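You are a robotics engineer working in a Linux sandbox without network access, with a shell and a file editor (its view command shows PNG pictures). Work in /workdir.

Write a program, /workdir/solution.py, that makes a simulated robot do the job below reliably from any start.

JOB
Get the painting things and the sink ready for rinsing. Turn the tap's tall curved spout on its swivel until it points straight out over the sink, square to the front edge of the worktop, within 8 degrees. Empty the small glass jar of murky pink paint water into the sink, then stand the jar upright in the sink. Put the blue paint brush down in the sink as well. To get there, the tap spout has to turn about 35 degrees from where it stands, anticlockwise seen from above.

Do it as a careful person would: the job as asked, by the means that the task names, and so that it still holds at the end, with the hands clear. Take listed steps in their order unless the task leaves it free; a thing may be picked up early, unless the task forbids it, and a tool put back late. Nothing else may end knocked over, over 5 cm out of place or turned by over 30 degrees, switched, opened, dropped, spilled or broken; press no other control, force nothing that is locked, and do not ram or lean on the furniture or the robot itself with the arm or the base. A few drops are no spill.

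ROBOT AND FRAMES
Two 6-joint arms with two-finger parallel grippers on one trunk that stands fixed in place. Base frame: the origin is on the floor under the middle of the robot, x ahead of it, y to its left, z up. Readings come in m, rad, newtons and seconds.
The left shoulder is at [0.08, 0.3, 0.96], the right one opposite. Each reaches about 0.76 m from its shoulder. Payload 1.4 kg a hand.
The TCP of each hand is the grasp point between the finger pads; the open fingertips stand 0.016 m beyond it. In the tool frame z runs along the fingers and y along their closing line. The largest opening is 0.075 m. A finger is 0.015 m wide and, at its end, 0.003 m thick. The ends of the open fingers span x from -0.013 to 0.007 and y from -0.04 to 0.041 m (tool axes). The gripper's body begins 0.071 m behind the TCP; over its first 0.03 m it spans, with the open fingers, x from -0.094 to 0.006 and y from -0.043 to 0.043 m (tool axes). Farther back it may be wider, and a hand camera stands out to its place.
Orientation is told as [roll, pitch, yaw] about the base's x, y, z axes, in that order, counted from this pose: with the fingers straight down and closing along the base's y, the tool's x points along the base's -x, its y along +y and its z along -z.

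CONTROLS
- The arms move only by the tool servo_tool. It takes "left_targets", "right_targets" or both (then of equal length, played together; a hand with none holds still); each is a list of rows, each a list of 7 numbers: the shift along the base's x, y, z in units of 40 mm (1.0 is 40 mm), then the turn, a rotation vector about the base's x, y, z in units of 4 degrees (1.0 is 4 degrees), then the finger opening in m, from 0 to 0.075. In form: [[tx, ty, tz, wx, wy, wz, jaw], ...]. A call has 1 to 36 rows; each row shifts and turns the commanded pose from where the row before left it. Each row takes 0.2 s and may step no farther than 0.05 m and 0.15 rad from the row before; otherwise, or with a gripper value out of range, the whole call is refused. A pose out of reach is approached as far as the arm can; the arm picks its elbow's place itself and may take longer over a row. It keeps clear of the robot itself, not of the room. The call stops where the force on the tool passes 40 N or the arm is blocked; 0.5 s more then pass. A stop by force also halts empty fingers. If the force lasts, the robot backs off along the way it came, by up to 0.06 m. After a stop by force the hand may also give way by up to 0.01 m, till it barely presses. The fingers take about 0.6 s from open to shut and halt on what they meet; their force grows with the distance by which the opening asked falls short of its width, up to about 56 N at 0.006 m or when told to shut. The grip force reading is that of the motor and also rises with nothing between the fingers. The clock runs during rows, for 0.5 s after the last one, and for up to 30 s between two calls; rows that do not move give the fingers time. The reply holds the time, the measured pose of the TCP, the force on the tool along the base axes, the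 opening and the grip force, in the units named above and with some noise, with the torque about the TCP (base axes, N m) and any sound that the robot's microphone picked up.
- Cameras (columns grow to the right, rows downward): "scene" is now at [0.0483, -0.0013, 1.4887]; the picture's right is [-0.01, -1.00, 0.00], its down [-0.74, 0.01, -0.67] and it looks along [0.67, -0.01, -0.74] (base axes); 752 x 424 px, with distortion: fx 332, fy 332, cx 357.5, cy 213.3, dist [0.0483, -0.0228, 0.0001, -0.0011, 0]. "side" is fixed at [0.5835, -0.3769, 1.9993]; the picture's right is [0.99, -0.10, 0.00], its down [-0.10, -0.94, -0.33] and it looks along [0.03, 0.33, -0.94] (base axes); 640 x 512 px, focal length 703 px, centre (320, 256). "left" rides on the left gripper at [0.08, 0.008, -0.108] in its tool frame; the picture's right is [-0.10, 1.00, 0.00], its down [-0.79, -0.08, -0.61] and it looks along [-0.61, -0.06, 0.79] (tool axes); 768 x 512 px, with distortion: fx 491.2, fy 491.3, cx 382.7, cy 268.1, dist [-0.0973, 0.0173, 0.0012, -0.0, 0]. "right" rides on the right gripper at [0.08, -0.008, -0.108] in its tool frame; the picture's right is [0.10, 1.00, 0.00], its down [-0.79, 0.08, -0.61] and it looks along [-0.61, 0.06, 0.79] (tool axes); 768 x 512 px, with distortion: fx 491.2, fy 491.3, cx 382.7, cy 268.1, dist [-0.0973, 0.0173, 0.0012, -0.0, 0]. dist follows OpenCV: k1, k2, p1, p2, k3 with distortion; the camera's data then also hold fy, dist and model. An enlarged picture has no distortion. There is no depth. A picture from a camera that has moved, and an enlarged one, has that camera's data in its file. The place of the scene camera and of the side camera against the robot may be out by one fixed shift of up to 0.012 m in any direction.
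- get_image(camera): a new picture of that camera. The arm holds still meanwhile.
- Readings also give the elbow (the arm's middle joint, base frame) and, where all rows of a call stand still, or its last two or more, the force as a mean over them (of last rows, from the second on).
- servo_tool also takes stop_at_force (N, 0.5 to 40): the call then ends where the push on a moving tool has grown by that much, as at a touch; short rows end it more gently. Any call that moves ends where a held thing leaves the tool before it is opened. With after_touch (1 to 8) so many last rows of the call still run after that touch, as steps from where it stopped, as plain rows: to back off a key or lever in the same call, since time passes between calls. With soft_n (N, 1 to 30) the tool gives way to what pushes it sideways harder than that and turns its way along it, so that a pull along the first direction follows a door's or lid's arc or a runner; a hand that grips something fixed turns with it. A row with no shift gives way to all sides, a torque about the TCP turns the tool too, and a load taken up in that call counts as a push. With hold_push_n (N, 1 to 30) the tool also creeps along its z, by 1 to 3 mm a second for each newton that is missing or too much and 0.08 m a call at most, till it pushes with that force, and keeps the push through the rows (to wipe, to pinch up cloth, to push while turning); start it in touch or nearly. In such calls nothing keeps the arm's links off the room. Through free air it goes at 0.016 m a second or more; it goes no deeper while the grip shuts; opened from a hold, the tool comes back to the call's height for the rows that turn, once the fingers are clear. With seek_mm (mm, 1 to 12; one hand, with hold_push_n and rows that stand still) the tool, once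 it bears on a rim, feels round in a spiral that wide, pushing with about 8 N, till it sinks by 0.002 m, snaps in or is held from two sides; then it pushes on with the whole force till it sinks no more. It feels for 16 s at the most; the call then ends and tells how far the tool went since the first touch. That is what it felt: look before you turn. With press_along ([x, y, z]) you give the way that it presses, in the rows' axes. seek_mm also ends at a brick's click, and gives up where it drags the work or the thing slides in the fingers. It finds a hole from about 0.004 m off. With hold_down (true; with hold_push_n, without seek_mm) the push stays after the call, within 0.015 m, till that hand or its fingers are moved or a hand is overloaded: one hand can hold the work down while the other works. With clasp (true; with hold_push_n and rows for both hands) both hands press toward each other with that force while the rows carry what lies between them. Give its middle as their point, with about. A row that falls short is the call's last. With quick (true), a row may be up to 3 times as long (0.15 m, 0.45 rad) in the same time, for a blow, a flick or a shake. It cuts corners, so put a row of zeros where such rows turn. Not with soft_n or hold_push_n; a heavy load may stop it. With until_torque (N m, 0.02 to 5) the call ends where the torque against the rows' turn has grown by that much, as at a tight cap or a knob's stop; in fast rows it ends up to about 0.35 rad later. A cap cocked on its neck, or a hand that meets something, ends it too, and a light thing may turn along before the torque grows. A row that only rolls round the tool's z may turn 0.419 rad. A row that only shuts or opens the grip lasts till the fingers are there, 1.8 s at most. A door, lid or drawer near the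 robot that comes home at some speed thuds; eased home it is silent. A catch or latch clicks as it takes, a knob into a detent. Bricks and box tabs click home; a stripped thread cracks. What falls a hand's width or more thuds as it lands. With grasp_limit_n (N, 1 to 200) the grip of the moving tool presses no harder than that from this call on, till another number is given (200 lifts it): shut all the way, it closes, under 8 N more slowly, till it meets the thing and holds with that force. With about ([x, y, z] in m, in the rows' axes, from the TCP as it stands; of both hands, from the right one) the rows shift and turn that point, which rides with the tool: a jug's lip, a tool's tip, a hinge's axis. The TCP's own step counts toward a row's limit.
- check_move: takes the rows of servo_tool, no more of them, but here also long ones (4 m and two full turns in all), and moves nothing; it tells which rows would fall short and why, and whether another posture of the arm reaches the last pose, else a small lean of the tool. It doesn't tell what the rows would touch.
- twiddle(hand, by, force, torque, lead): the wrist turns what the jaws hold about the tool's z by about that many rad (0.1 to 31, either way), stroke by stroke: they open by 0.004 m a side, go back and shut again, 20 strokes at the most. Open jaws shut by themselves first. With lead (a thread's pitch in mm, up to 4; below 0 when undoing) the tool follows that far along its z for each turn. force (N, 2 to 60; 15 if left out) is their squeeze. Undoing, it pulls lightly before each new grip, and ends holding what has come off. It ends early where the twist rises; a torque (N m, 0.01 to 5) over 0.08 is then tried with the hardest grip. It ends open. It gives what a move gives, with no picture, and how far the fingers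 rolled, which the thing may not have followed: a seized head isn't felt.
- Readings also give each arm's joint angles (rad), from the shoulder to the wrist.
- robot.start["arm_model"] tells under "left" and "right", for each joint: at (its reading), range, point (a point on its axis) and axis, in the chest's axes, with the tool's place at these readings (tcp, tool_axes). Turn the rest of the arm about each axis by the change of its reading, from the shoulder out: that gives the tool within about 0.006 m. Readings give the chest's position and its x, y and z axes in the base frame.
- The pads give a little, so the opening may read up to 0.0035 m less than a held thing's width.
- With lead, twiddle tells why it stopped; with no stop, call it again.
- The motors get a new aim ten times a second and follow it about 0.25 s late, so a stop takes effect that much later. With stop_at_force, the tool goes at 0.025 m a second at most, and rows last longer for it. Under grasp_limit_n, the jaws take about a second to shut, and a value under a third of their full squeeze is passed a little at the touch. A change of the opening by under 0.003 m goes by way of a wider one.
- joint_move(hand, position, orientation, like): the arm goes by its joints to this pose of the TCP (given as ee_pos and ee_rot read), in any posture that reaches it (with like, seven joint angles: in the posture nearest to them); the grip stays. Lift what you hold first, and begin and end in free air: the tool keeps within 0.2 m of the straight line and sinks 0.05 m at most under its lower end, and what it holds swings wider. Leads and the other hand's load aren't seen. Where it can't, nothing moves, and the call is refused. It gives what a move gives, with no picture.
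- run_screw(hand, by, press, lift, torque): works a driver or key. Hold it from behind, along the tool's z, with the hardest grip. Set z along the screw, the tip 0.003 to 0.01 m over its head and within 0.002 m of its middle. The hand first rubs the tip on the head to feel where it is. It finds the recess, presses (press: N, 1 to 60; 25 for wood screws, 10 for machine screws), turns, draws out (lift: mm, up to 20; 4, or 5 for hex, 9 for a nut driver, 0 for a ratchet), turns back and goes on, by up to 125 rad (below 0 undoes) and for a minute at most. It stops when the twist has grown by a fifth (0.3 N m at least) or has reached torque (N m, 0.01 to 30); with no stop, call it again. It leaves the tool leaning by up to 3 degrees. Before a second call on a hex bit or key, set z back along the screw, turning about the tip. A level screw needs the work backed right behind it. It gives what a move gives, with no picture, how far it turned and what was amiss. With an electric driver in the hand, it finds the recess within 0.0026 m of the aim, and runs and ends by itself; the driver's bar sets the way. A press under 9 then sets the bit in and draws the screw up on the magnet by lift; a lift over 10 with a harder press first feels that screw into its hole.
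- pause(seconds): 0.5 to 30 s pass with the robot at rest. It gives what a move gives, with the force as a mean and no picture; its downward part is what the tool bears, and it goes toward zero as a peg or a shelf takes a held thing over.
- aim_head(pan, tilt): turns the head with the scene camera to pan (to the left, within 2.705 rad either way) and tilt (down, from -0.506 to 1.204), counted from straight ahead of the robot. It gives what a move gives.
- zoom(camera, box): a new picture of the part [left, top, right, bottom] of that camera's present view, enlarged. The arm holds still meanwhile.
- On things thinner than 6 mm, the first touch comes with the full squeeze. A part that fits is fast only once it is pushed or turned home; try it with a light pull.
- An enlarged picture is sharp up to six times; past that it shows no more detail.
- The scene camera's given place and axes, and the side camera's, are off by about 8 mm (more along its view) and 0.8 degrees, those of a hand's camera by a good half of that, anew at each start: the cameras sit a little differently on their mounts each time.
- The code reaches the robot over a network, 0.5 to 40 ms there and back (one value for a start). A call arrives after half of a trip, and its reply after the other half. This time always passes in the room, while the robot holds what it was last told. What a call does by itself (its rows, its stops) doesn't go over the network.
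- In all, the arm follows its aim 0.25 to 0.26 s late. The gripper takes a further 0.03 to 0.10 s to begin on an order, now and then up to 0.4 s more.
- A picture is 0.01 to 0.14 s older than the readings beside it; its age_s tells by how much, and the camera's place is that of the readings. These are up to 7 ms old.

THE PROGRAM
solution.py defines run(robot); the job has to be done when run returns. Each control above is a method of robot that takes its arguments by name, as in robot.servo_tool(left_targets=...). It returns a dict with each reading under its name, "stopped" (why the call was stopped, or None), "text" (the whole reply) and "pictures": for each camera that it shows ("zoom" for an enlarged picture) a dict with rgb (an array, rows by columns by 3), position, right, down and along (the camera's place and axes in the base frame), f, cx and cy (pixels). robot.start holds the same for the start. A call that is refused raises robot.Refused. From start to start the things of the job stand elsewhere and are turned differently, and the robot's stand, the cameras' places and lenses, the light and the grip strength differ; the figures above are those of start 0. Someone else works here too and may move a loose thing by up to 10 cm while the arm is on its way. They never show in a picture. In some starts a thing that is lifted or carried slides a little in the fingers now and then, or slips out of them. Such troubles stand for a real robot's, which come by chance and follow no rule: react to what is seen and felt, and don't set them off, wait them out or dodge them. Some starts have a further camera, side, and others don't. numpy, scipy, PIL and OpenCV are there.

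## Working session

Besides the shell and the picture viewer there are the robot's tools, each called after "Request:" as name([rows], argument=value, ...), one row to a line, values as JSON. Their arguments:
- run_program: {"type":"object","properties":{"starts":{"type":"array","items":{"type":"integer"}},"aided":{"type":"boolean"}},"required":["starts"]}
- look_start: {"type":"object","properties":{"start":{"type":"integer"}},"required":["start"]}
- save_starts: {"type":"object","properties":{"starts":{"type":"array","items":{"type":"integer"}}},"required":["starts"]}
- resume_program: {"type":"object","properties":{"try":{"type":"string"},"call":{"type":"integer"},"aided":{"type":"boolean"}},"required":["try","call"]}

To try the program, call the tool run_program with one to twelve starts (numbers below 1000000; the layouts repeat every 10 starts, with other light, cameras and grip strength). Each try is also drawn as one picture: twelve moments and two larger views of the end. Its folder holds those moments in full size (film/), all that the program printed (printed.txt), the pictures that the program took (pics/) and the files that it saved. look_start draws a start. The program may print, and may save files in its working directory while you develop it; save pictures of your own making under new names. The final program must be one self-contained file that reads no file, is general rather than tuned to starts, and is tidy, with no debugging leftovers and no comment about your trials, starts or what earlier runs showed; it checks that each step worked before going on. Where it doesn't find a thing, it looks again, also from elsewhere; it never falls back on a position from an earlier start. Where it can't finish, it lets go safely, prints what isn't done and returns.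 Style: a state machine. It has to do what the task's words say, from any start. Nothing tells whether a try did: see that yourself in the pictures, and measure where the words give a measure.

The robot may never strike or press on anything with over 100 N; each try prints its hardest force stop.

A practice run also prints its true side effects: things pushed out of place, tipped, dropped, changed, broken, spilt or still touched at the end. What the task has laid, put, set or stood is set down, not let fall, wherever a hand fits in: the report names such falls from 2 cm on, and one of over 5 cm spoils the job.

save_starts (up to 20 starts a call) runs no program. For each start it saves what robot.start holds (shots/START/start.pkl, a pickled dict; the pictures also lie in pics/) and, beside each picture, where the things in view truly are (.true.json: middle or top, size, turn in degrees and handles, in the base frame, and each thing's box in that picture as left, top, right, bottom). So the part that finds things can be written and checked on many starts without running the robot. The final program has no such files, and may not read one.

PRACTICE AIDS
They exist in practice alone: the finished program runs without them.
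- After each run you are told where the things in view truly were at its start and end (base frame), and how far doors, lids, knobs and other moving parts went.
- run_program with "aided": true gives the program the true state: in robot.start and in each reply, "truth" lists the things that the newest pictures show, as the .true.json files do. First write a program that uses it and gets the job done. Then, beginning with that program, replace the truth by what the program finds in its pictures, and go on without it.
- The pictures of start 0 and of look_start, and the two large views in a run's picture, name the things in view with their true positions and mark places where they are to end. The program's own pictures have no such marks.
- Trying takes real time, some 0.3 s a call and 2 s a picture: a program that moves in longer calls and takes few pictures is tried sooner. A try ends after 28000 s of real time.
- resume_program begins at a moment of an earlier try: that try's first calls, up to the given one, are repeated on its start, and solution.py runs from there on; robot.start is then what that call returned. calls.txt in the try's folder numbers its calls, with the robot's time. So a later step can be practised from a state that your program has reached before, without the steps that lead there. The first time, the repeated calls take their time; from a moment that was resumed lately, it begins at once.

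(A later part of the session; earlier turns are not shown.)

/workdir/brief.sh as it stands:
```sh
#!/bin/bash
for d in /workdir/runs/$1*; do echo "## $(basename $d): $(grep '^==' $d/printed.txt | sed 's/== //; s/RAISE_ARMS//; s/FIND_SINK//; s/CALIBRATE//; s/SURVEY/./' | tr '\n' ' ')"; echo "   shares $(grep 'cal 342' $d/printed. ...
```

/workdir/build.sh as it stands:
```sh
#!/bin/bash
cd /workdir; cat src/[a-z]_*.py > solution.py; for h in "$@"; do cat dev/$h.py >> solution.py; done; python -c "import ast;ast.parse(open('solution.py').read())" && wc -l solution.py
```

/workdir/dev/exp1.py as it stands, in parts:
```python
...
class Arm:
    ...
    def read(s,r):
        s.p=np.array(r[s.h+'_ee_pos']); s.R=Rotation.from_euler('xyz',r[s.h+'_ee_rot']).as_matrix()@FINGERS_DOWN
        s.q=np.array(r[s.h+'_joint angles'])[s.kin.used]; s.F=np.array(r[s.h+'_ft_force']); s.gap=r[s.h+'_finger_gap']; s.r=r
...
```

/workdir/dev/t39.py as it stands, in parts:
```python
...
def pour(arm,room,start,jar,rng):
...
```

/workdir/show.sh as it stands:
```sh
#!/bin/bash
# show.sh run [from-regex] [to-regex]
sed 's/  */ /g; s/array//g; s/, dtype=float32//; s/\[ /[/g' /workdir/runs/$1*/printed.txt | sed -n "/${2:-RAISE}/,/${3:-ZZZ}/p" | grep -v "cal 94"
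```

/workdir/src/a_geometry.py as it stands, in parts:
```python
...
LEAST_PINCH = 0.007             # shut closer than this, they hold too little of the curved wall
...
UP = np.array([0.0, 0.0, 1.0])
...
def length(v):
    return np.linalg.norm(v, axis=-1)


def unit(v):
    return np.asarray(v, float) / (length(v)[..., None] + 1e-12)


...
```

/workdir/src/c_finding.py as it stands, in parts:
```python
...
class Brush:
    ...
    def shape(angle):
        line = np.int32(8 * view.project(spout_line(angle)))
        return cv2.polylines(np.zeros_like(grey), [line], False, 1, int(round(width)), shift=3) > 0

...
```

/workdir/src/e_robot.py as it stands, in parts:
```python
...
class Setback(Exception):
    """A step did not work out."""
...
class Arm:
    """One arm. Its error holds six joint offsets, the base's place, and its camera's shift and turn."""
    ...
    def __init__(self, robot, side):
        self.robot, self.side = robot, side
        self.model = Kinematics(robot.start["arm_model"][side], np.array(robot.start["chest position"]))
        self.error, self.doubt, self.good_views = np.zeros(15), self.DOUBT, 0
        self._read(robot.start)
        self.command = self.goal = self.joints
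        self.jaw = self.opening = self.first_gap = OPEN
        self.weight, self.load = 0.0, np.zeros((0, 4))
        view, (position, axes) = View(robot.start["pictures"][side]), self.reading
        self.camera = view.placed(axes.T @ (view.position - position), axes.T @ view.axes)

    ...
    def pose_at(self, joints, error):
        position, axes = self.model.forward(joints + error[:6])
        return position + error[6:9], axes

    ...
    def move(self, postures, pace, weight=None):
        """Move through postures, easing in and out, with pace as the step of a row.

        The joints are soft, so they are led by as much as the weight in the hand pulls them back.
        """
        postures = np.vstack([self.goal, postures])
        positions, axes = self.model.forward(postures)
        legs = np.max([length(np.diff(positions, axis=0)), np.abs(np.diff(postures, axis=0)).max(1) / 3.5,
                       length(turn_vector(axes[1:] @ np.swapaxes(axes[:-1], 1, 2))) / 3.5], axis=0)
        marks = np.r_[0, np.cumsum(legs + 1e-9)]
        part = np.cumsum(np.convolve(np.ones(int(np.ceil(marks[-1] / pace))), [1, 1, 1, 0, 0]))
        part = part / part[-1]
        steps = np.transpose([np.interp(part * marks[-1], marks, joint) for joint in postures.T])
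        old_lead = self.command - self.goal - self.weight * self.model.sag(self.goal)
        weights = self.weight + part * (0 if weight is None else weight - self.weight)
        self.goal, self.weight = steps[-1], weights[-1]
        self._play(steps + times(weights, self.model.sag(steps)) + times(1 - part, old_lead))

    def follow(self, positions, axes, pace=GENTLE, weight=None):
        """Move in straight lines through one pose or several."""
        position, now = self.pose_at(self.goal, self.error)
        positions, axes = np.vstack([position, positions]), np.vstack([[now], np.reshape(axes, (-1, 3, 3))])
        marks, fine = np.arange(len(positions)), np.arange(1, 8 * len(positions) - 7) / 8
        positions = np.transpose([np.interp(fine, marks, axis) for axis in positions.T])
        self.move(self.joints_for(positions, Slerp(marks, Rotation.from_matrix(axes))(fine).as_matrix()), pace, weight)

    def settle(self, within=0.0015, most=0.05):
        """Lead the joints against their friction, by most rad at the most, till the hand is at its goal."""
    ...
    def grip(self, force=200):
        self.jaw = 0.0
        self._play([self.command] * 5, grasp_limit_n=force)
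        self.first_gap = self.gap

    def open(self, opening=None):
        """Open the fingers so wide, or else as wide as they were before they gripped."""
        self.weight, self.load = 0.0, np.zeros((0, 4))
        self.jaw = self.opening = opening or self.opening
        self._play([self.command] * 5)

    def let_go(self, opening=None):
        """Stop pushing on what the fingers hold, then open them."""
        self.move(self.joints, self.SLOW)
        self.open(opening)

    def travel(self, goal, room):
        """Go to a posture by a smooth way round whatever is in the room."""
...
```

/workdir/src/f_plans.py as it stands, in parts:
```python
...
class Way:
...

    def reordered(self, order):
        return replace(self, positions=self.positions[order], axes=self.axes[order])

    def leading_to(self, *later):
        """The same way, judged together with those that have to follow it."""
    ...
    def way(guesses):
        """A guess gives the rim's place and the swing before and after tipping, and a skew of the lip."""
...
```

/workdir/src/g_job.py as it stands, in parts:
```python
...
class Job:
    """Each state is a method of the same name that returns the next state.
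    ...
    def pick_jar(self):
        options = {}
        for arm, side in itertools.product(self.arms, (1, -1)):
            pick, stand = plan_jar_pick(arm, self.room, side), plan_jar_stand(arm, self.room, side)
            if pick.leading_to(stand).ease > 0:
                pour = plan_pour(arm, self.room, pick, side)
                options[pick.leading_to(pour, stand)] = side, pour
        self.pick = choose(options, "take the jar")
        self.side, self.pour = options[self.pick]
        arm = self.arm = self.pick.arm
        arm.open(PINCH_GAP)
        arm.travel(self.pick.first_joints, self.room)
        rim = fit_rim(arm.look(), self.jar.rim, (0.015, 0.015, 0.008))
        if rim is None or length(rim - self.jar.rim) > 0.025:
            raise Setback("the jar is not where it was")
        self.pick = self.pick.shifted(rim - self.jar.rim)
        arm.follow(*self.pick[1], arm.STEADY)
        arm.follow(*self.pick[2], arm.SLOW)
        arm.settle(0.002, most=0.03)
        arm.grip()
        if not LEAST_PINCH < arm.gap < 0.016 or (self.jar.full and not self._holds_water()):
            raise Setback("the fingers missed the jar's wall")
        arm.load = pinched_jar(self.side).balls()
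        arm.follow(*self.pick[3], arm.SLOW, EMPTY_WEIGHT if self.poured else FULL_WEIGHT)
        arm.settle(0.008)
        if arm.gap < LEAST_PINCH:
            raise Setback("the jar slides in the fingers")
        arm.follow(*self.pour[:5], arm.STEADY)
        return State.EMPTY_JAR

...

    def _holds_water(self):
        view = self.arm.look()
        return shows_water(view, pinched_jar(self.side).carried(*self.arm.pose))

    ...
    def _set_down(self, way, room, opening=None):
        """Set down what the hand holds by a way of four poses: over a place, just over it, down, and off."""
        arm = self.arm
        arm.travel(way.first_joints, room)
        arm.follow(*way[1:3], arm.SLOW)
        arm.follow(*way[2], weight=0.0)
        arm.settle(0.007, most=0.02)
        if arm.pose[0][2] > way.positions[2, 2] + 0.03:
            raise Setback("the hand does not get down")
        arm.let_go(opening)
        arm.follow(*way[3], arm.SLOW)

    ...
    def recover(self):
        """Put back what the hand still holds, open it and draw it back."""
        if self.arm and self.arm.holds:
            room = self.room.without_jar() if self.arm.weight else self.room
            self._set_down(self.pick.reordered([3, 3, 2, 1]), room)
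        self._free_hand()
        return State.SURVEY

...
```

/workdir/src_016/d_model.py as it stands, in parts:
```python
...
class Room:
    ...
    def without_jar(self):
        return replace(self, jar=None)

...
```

View /workdir/v/a.png

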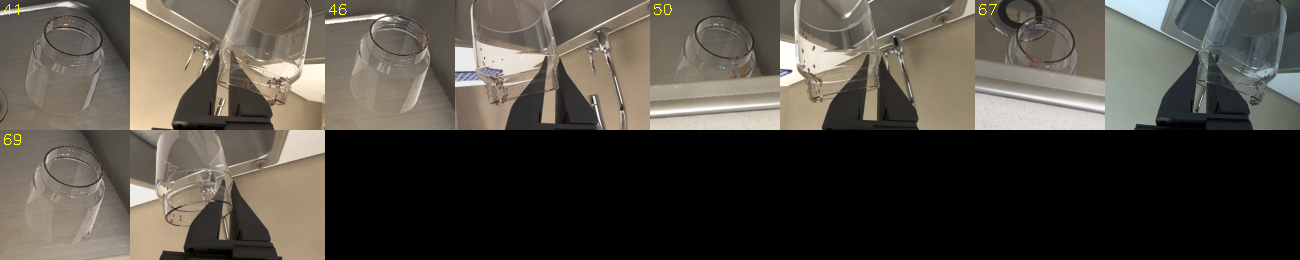

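```bash
cd /workdir; bash show.sh 022_start64 PICK_JAR SURVEY | cut -c1-135; ls runs/022_start64/film runs/022_start64/pics | tr '\n' ' ' | sed 's/[0-9]*_[a-z]*.json//g' | cut -c1-900
```

```text
== PICK_JAR
 choose take the jar left 1.49 -8.36 lean 27 bank 15
 #58 t164 l at [-504.7 439.3 1093.7] miss [-0.8 0.7 0.1] qlag [9 -1 1 -1 5 5] --++-+ F [0 0 0] gap 35.8 0.0 
 #59 t169 l at [-264.4 143.3 1058.1] miss [-0.6 1. 3.8] qlag [3 11 -1 1 4 5] ++--++ F [1 0 2] gap 35.8 0.1 
 #60 rim (([-278.3, 134.4, 1006.7]), ([-1.2, 1.6, 1.7]), ([98.6]))
 #61 t174 l at [-266.2 148.8 1034.9] miss [-0.3 -1.6 -1.6] qlag [-7 -17 18 -20 -9 -7] --+--- F [2 -3 2] gap 35.8 0.0 
 #62 t177 l at [-259.1 159.4 991.1] miss [0.3 -2.1 2.6] qlag [-5 0 9 -4 -4 -6] -++--- F [2 -1 3] gap 35.8 0.0 
 #63 t179 l at [-258. 159.7 990.4] miss [1.5 -1.9 1.9] qlag [-5 1 7 6 -1 -9] -++--- F [2 -2 2] gap 35.8 0.1 
 #64 t180 l at [-257.6 159.6 989.9] miss [1.9 -2. 1.4] qlag [-6 2 4 19 0 -12] -++++- F [1 -1 2] gap 35.8 0.0 
 #65 t182 l at [-257.5 159.7 989.9] miss [2. -1.8 1.4] qlag [-5 3 3 29 5 -10] -+-++- F [1 -2 0] gap 35.8 0.0 
 #66 t184 l at [-257.6 159.9 989.9] miss [1.9 -1.6 1.4] qlag [-5 4 1 40 9 -8] -+-+++ F [3 -3 2] gap 35.6 0.2 
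 #67 t185 l at [-259.9 162.9 988.5] miss [-0.4 1.3 -0. ] qlag [-4 4 3 22 2 -2] -+-+++ F [0 -1 1] gap 10.7 59.0 
 #68 water True
 #69 t188 l at [-252.5 159. 1027.8] miss [7. -2.5 9.3] qlag [0 5 7 31 -5 3] +--+++ F [2 1 -1] gap 2.9 58.3 
 #70 t190 l at [-252.9 158.6 1027.8] miss [6.6 -2.9 9.3] qlag [-1 11 13 54 -9 0] ++++-+ F [0 0 -1] gap 2.9 58.9 
 #71 t191 l at [-252.9 158.9 1027.4] miss [6.6 -2.6 8.9] qlag [0 14 19 75 -12 -1] ++++-- F [1 0 0] gap 2.9 59.0 
 #72 t192 l at [-252.9 159.1 1027.2] miss [6.6 -2.4 8.7] qlag [0 19 24 79 -12 -2] ++++-- F [2 -1 3] gap 2.9 59.3 
 #73 t194 l at [-253.1 158.7 1026.9] miss [6.4 -2.8 8.4] qlag [0 23 28 80 -14 -3] ++++-- F [1 0 2] gap 2.9 59.1 
PICK_JAR: the jar slides in the fingers
== RECOVER
 #74 t199 l at [-254.4 158.9 1032. ] miss [5.1 -2.7 13.5] qlag [-4 13 15 18 -8 8] -+++++ F [1 -1 2] gap 2.5 59.2 
 #75 t202 l at [-244.6 156.5 1027.2] miss [14.9 -5.1 38.7] qlag [0 44 39 49 -13 9] -++-++ F [-1 1 8] gap 2.5 59.3 
 #76 t204 l at [-245.5 155.8 1026.4] miss [14. -5.7 37.9] qlag [-3 43 39 46 -13 5] -+++-+ F [-3 1 10] gap 2.5 59.0 
 #77 t205 l at [-245.4 156.9 1024.9] miss [14.1 -4.6 36.4] qlag [-1 68 45 80 -21 9] -+++-+ F [-8 3 10] gap 2.1 58.8 
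 #78 t207 l at [-244.8 155.8 1024. ] miss [14.7 -5.8 35.4] qlag [-2 65 44 86 -29 7] -+++-+ F [-4 2 12] gap 2.8 59.5 
 #79 t208 l at [-244.6 155.9 1023.9] miss [14.9 -5.6 35.3] qlag [-2 65 44 86 -30 7] -+++-+ F [-4 1 12] gap 2.8 58.8 
 #80 t210 l at [-244.5 155.9 1023.9] miss [15. -5.6 35.3] qlag [-2 64 44 86 -30 7] -+++-+ F [-5 3 12] gap 2.8 58.9 
RECOVER: the hand does not get down
== RECOVER
 #81 t214 l at [-386.2 523.4 1121.7] miss [-126.7 361.9 103.2] qlag [923 -7 -13 -491 -688 184] -+-++- F [-2 -1 -3] gap 0.0 45.7 stopped
RECOVER: stopped in row 18 (left hand): the held thing left the tool; the commanded pose is now the measured one
== RECOVER
 #82 t216 l at [-385.7 522.7 1121.1] miss [0.5 -0.7 -0.6] qlag [-3 -1 -1 0 -1 1] -+-++- F [1 0 1] gap 35.8 0.0 
 #83 t220 l at [-316.6 508.7 1188.4] miss [-0.2 -0.1 -3.5] qlag [3 10 -22 14 17 13] ++-+++ F [-4 1 -4] gap 35.8 0.0 
== SURVEY
runs/022_start64/film: 00_0s.png 01_21s.png 02_33s.png 03_60s.png 04_83s.png 05_101s.png 06_133s.png 07_163s.png 08_205s.png 09_232s.png 10_250s.png 11_309s.png  runs/022_start64/pics:  000_left.png  000_right.png  000_scene.png  000_side.png  010_scene.png  013_scene.png  014_scene.png  015_zoom.png  016_zoom.png  019_left.png  022_left.png  025_left.png  028_left.png  032_scene.png  033_zoom.png  034_zoom.png  037_right.png  040_right.png  043_right.png  046_right.png  050_scene.png  051_zoom.png  052_zoom.png  073_scene.png  074_zoom.png  075_zoom.png  079_left.png  089_left.png  110_scene.png  111_zoom.png  112_zoom.png  113_zoom.png  116_scene.png  117_scene.png  118_zoom.png  119_zoom.png  122_scene.png  123_scene.png  124_zoom.png  125_zoom.png  127_left.png  130_left.png  132_left.png  136_left.png  141_right.png  143_right.png  146_right.png  148_right.png 
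```

```bash
cd /workdir; python - <<'E'
import cv2,numpy as np
a=cv2.imread('runs/022_start64/film/08_205s.png'); print(a.shape)
b=cv2.imread('runs/022_start64/pics/089_left.png')
h,w=a.shape[:2]
c=cv2.resize(a[int(h*.3):int(h*.8),int(w*.3):int(w*.7)],(728,512),interpolation=cv2.INTER_CUBIC)
cv2.imwrite('v/a.png',np.hstack([c,b]))
E
for r in runs/01[4-9]* runs/02*; do awk -v r=$(basename $r) '/^== /{s=$2} s~/_JAR/ && /gap/{for(i=1;i<=NF;i++) if($i=="gap"){g=$(i+1); if(g<20 && (g-l>0.25||l-g>0.25)){o=o" "substr(s,1,1)g}; l=g}} END{print r,o}' $r/printed.txt; done | sed 's/_start/\//' | paste - - -
```

```text
(400, 640, 3)
014/32  P11.3 P10.9	014/34  P10.5 E10.2	014/35  P11.4 E10.6 E10.2 E9.0 S8.6
014/38  P11.4 E9.8 E8.2 S7.8	015/41  P12.1 P11.3 S10.0	015/42  P11.4 E11.1
015/43  P11.3	015/44  P11.2	015/45  P11.3 P10.5 E10.2 E9.8 S8.8 S8.3
015/46  P12.1	015/47  P11.5 E9.4 E9.0	015/48  P11.2 P0.1 P9.0 E8.4 S7.3
015/49 	015/50  P11.9 P11.2 E10.6	015/51  P11.7 P11.1 E10.1 E9.6 E8.3
015/54  P10.1 E9.0 E8.3	016/0  P11.6 S10.5	016/2  P11.6
016/3  P11.4	016/4  P11.2	016/49  P11.7 P10.5
016/8  P11.0	017/60  P11.0 E10.6	017/61  P12.3 P9.6 E8.4
017/62  P11.4	017/63  P11.3 E10.1 E9.3	017/64  P11.2 P8.6 E8.1 S6.0
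017/65  P11.9 P10.5 P10.1 E9.5 E8.5 S8.1	017/66  P11.7 P9.4 E7.8	017/67  P11.0 E9.0
017/68  P11.6 P10.7 E9.8 E9.4 E8.5 S7.2	017/69  P11.8 P10.0 E9.3 S8.5	017/70  P11.0 E10.4 S9.0
017/71  P11.5 P6.1 P11.0 P10.3 E10.3	018/63  P11.4 E10.3 E9.8	018/69  P11.8 P10.8 E9.3 E7.7
019/0  P10.8 P10.6 E10.3 S9.4	019/3  P11.1 P10.8	019/4  P11.3 P10.2
019/5  P11.8 P11.1 P0.0 P11.4 P10.5 E7.9	019/6  P12.1 P10.8 P10.4	020/13  P11.7 E11.1 E8.9 S8.2
020/23  P11.6 E11.2	020/3  P12.2 P11.4 P11.0	021/23  P11.5
021/3  P11.7 E11.3	021/33  P11.3 P10.4 E9.7 E8.2 E7.5 S6.1	021/43  P11.9 P11.1 E9.0 E8.1
022/41  P11.7 E11.4 S9.3	022/46  P11.9 E11.3	022/50  P11.4 E11.0
022/64  P10.7 P2.9	022/67  P11.4 E10.9 S9.8	022/69  P12.7 P10.6 E8.5 E8.1
```

View /workdir/v/a.png

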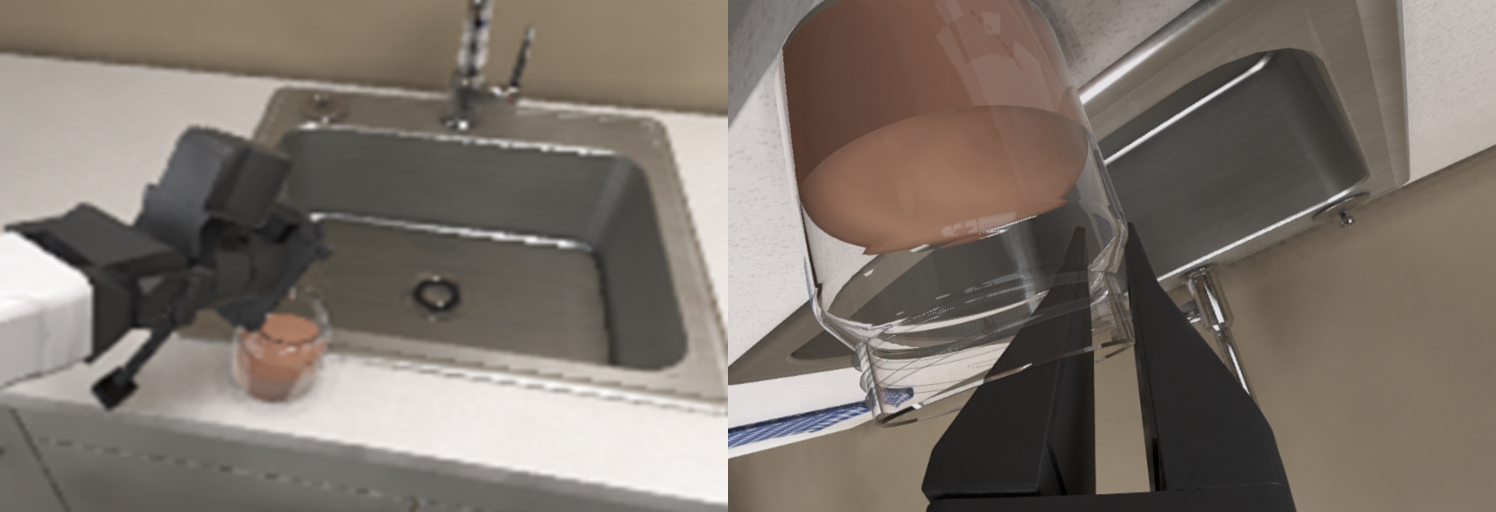

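```bash
cd /workdir && python - <<'E'
p='src/e_robot.py'; s=open(p).read()
s=s.replace('''        self.weight, self.load = 0.0, np.zeros((0, 4))
        view, (position''','''        self.weight, self.load, self.trail = 0.0, np.zeros((0, 4)), []
        view, (position''')
s=s.replace('''        self.goal, self.weight = steps[-1], weights[-1]
''','''        self.goal, self.weight = steps[-1], weights[-1]
        self.trail.extend(steps)
''')
s=s.replace('''        self.first_gap = self.gap

''','''        self.first_gap, self.trail = self.gap, [self.goal]

    def put_back(self):
        """Go back to where the fingers gripped, by the way that the hand has come, and let go there."""
        apart = length(self.trail - self.joints)
        self.move(self.trail[np.argmax(apart < apart.min() + 0.03)::-1], self.STEADY)
        self.move(self.goal, self.SLOW, weight=0.0)
        self.let_go()

''')
open(p,'w').write(s)
p='src/g_job.py'; s=open(p).read()
s=s.replace('''        arm.settle(0.008)
        if arm.gap < LEAST_PINCH:
            raise Setback("the jar slides in the fingers")
        arm.follow(*self.pour[:5], arm.STEADY)
''','''        self._check_pinch()
        arm.settle(0.008)
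        arm.follow(*self.pour[:5], arm.STEADY)
        self._check_pinch()
''')
s=s.replace('''    def _holds_water(self):''','''    def _check_pinch(self):
        if self.arm.gap < LEAST_PINCH:
            raise Setback("the jar slides in the fingers")

    def _holds_water(self):''')
s=s.replace("way.positions[2, 2] + 0.03:","way.positions[2, 2] + 0.05:")
s=s.replace('''            room = self.room.without_jar() if self.arm.weight else self.room
            self._set_down(self.pick.reordered([3, 3, 2, 1]), room)
''','''            self.arm.put_back()
''')
open(p,'w').write(s)
p='src/f_plans.py'; s=open(p).read()
s=s.replace('''    def reordered(self, order):
        return replace(self, positions=self.positions[order], axes=self.axes[order])

''','')
open(p,'w').write(s)
E
cat > dev/exp_fault.py <<'E'

# Test of the recovery: a shallow first grip, then made-up setbacks while carrying.
_todo = ['shallow', 'over', 'tipped', 'down', 'brush']
_grip = Arm.grip
def _g(arm, force=200):
    if force == 200 and _todo[:1] == ['shallow']:
        _todo.pop(0); goal = arm.goal; p, ax = arm.pose_at(goal, arm.error)
        arm.follow(p + 0.024 * unit(UP - ax[:, 1] * ax[2, 1]), ax, arm.SLOW); arm.settle(0.003)
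        _grip(arm); arm.trail = [goal, arm.goal]; arm.load = np.ones((1, 4)); arm.gap = max(arm.gap, 0.0021)
        raise Setback('TEST shallow')
    _grip(arm, force)
Arm.grip = _g
_empty = Job.empty_jar
def _e(self):
    if _todo[:1] == ['over']: raise Setback('TEST ' + _todo.pop(0))
    if _todo[:1] == ['tipped']:
        self.arm.follow(*self.pour[5:8]); raise Setback('TEST ' + _todo.pop(0))
    return _empty(self)
Job.empty_jar = _e
_set = Job._set_down
def _s(self, way, room, opening=None):
    if _todo[:1] == ['down'] or (opening and _todo):
        self.arm.travel(way.first_joints, room); raise Setback('TEST ' + _todo.pop(0))
    _set(self, way, room, opening)
Job._set_down = _s
E
bash build.sh hooks exp_fault
```

```text
1530 solution.py
```

Request:
run_program(starts=[64,71,2], aided=true)

```text
start 64: the program ran to its end; ended at 692 s after 248 calls; force stops 0; side effects: none; picture: runs/023_start64/film.png
truly, at the start (base frame, m): tap spout middle [0.848, 0.045, 1.182], turned to -35.0 degrees (shut 0.0, open 60.0); rinse jar middle [0.401, 0.133, 0.958], turned 176.0 degrees; sink bowl middle [0.679, 0.0, 0.752], turned -90.0 degrees; sink bowl inside top [0.677, 0.0, 0.74], turned -90.0 degrees; blue wash brush middle [0.526, 0.372, 0.914], turned 18.0 degrees
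truly, at the end (base frame, m): tap spout middle [0.834, 0.002, 1.182], turned to -1.4 degrees (shut 0.0, open 60.0); rinse jar middle [0.549, 0.078, 0.788], turned -169.0 degrees; sink bowl middle [0.679, 0.0, 0.752], turned -90.0 degrees; sink bowl inside top [0.677, 0.0, 0.74], turned -90.0 degrees; blue wash brush middle [0.693, 0.078, 0.744], turned 60.0 degrees
truly, parts that move: tap spout turns from 0 (shut) to 60 (open) degrees: -35 at the start, -35 to -1.4 on the way, -1.4 at the end; tap lever turns from 0 (shut) to 40 (open) degrees: 0 at the start, 0 to 0 on the way, 0 at the end; left sink cupboard door turns from 0 (shut) to 94 (open) degrees: 0 at the start, 0 to 0 on the way, 0 at the end

start 71: the program ran to its end; ended at 451 s after 188 calls; force stops 0; side effects: rinse jar tipped; rinse jar was dropped, not set down; picture: runs/023_start71/film.png
truly, at the start (base frame, m): tap spout middle [0.798, -0.255, 1.182], turned to -35.0 degrees (shut 0.0, open 60.0); rinse jar middle [0.352, -0.273, 0.958], turned -169.0 degrees; sink bowl middle [0.629, -0.3, 0.752], turned -90.0 degrees; sink bowl inside top [0.627, -0.3, 0.74], turned -90.0 degrees; blue wash brush middle [0.451, -0.015, 0.914], turned -3.0 degrees; mug middle [0.55, 0.288, 0.957], turned -60.0 degrees; tap lever middle [0.862, -0.36, 0.982], turned to 0.0 degrees (shut 0.0, open 40.0); plug middle [0.856, -0.11, 0.926], turned -90.0 degrees; water jug middle [0.65, 0.438, 1.015], turned -90.0 degrees
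truly, at the end (base frame, m): tap spout middle [0.784, -0.299, 1.182], turned to -0.7 degrees (shut 0.0, open 60.0); rinse jar middle [0.616, -0.431, 0.781], turned -157.0 degrees; sink bowl middle [0.629, -0.3, 0.752], turned -90.0 degrees; sink bowl inside top [0.627, -0.3, 0.74], turned -90.0 degrees; blue wash brush middle [0.451, -0.015, 0.914], turned -3.0 degrees; mug middle [0.55, 0.288, 0.957], turned -60.0 degrees
truly, parts that move: tap spout turns from 0 (shut) to 60 (open) degrees: -35 at the start, -35 to -0.7 on the way, -0.7 at the end; tap lever turns from 0 (shut) to 40 (open) degrees: 0 at the start, 0 to 0 on the way, 0 at the end

start 2: the program ran to its end; ended at 550 s after 198 calls; force stops 0; side effects: none; picture: runs/023_start2/film.png
truly, at the start (base frame, m): tap spout middle [0.848, -0.055, 1.182], turned to -35.0 degrees (shut 0.0, open 60.0); rinse jar middle [0.41, -0.279, 0.958], turned -82.0 degrees; sink bowl middle [0.679, -0.1, 0.752], turned -90.0 degrees; sink bowl inside top [0.677, -0.1, 0.74], turned -90.0 degrees; blue wash brush middle [0.413, -0.124, 0.914], turned -79.0 degrees; mug middle [0.6, 0.261, 0.957], turned -60.0 degrees; water jug middle [0.7, 0.411, 1.015], turned -90.0 degrees
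truly, at the end (base frame, m): tap spout middle [0.834, -0.094, 1.182], turned to -4.2 degrees (shut 0.0, open 60.0); rinse jar middle [0.42, -0.273, 0.959], turned -64.0 degrees; sink bowl middle [0.679, -0.1, 0.752], turned -90.0 degrees; sink bowl inside top [0.677, -0.1, 0.74], turned -90.0 degrees; blue wash brush middle [0.413, -0.124, 0.914], turned -79.0 degrees
truly, parts that move: tap spout turns from 0 (shut) to 60 (open) degrees: -35 at the start, -35 to -4.2 on the way, -4.2 at the end; tap lever turns from 0 (shut) to 40 (open) degrees: 0 at the start, 0 to 0 on the way, 0 at the end
```

```bash
cd /workdir; bash build.sh; bash brief.sh 023 'rim' | sed 's/, \[[^]]*\], \[[^]]*\];/;/g' | cut -c1-900
```

```text
1452 solution.py
## 023_start2:   .  .  . TURN_SPOUT . PICK_JAR RECOVER . PICK_JAR RECOVER . PICK_JAR RECOVER . PICK_JAR EMPTY_JAR STAND_JAR RECOVER . SEARCH GIVE_UP 
   shares 0.94 0.95 0.89 0.82 0.93 0.88 0.82 0.79 0.86 0.84 0.96 0.95 
PICK_JAR: TEST shallow
EMPTY_JAR: TEST over
EMPTY_JAR: TEST tipped
STAND_JAR: TEST down
Not seen to be done: empty the jar into the sink; stand the jar in the sink; put the brush in the sink
 #13 rim [-268.6, -179.8, 1005. ]; #26 rim [-268.9, -179.7, 1005. ]; #39 rim [-268.7, -179.8, 1005. ]; #58 rim [-268.9, -179.7, 1005. ]; #61 rim [-266.4, -178.4, 1003. ]; #81 rim [-264.5, -174.7, 1005. ]; #84 rim [-263.8, -174.3, 1003.9]; #105 rim [-264.9, -176.4, 1005. ]; #108 rim [-263.2, -174.7, 1002.8]; #132 rim [-260.5, -173.3, 1005. ]; #135 rim [-262.2, -172.9, 1007.1]; #165 rim None; #166 rim None; #171 rim None; #172 rim None; #177 rim None; #178 rim None; #180 rim None; #180 rim None; #182 rim None; #182 rim None; #186 rim None; #190 rim None; #190 rim None; #196 rim None; #196 rim None;
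## 023_start64:   .  .  . TURN_SPOUT . PICK_JAR RECOVER . PICK_JAR RECOVER . PICK_JAR RECOVER . PICK_JAR RECOVER . PICK_JAR RECOVER . PICK_JAR EMPTY_JAR STAND_JAR RECOVER . PICK_BRUSH LAY_BRUSH RECOVER . PICK_BRUSH LAY_BRUSH . 
   shares 0.96 0.97 0.78 0.76 0.65 0.88 0.95 0.93 0.78 0.84 0.95 
PICK_JAR: TEST shallow
EMPTY_JAR: TEST over
PICK_JAR: the jar slides in the fingers
PICK_JAR: stopped in row 24 (left hand): the held thing left the tool; the commanded pose is now the measured one
EMPTY_JAR: TEST tipped
STAND_JAR: TEST down
LAY_BRUSH: TEST brush
#197 t573 l {'heard': 'thud'}
 #13 rim [-276.9, 132.8, 1005. ]; #28 rim [-276.9, 132.8, 1005. ]; #41 rim [-277. , 132.5, 1005. ]; #59 rim [-277.5, 133.1, 1005. ]; #62 rim [-278.4, 132. , 1007.4]; #82 rim [-263.6, 123. , 1005. ]; #85 rim [-264.1, 120.8, 1006.4]; #106 rim [-264.7, 122.1, 1005. ]; #109 rim [-265.5, 121. , 1006.8]; #129 rim [-221.5, 109.9, 1008. ]; #132 rim [-221.1, 109.2, 1008.8]; #146 rim [-204.5, 78.8, 1008. ]; #149 rim [-202.9, 77.9, 1007.6]; #169 rim [-195.1, 79.4, 1008. ]; #172 rim [-195.7, 77.1, 1008.8]; #202 rim [-129.3, 78.6, 835. ]; #224 rim [-129.5, 78.1, 835. ]; #248 rim [-129.1, 78. , 835. ];
## 023_start71:   .  .  . TURN_SPOUT . PICK_JAR RECOVER . PICK_JAR RECOVER . PICK_JAR RECOVER . SEARCH PICK_JAR RECOVER . SEARCH GIVE_UP 
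   shares 0.91 0.93 0.90 0.92 0.66 0.86 0.86 0.87 0.94 0.92 0.83 0.97 0.93 0.95 0.97 0.93 
PICK_JAR: TEST shallow
EMPTY_JAR: TEST over
PICK_JAR: stopped in row 24 (right hand): the held thing left the tool; the commanded pose is now the measured one
PICK_JAR: the jar is not where it was
Not seen to be done: empty the jar into the sink; stand the jar in the sink; put the brush in the sink
 #13 rim [-275.3, 25.4, 1005. ]; #28 rim [-275.3, 25.5, 1005. ]; #41 rim [-275.3, 25.4, 1005. ]; #55 rim [-275. , 25.2, 1005. ]; #58 rim [-273.6, 30.3, 1004.3]; #78 rim [-263.9, 30.4, 1005. ]; #81 rim [-261.9, 31.8, 1004.3]; #102 rim [-255.1, 27.1, 1005. ]; #105 rim [-256.6, 29.7, 1008.6]; #118 rim None; #119 rim None; #124 rim None; #125 rim None; #130 rim None; #131 rim None; #133 rim None; #133 rim None; #135 rim None; #140 rim None; #140 rim [-53.1, -30.7, 835. ]; #145 rim [-27.4, -83.4, 790.3]; #155 rim None; #156 rim None; #161 rim None; #162 rim None; #167 rim None; #168 rim None; #170 rim None; #170 rim None; #172 rim None; #174 rim None; #174 rim None; #176 rim None; #180 rim None; #180 rim None; #186 rim None; #186 rim None;
```

```bash
cd /workdir; ls; ls src; wc -l src/*.py; cat build.sh; cat brief.sh; cat show.sh
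```

```text
brief.sh
build.sh
dev
dump.py
mont.py
pics
runs
shots
show.sh
solution.py
src
src_009
src_011
src_016
start0
v
a_geometry.py
b_cameras.py
c_finding.py
d_model.py
e_robot.py
f_plans.py
g_job.py
  133 src/a_geometry.py
  196 src/b_cameras.py
  198 src/c_finding.py
  119 src/d_model.py
  263 src/e_robot.py
  242 src/f_plans.py
  301 src/g_job.py
 1452 total
#!/bin/bash
cd /workdir; cat src/[a-z]_*.py > solution.py; for h in "$@"; do cat dev/$h.py >> solution.py; done; python -c "import ast;ast.parse(open('solution.py').read())" && wc -l solution.py
#!/bin/bash
for d in /workdir/runs/$1*; do echo "## $(basename $d): $(grep '^==' $d/printed.txt | sed 's/== //; s/RAISE_ARMS//; s/FIND_SINK//; s/CALIBRATE//; s/SURVEY/./' | tr '\n' ' ')"; echo "   shares $(grep 'cal 342' $d/printed.txt | sed 's/.*share //; s/ .*//' | tr '\n' ' ')"; grep -v '^ \|^==' $d/printed.txt | cut -c1-150; grep -o "#[0-9]* .*{.*}" $d/printed.txt | grep -v 'stops so far' | sed 's/ at .*{/ {/' | cut -c1-150; if [ -n "$2" ]; then grep -E "$2" $d/printed.txt | sed 's/  */ /g; s/array//g; s/, dtype=float32//; s/\[ /[/g; s/[()]//g' | tr '\n' ';'; echo; fi; done
#!/bin/bash
# show.sh run [from-regex] [to-regex]
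sed 's/  */ /g; s/array//g; s/, dtype=float32//; s/\[ /[/g' /workdir/runs/$1*/printed.txt | sed -n "/${2:-RAISE}/,/${3:-ZZZ}/p" | grep -v "cal 94"
```

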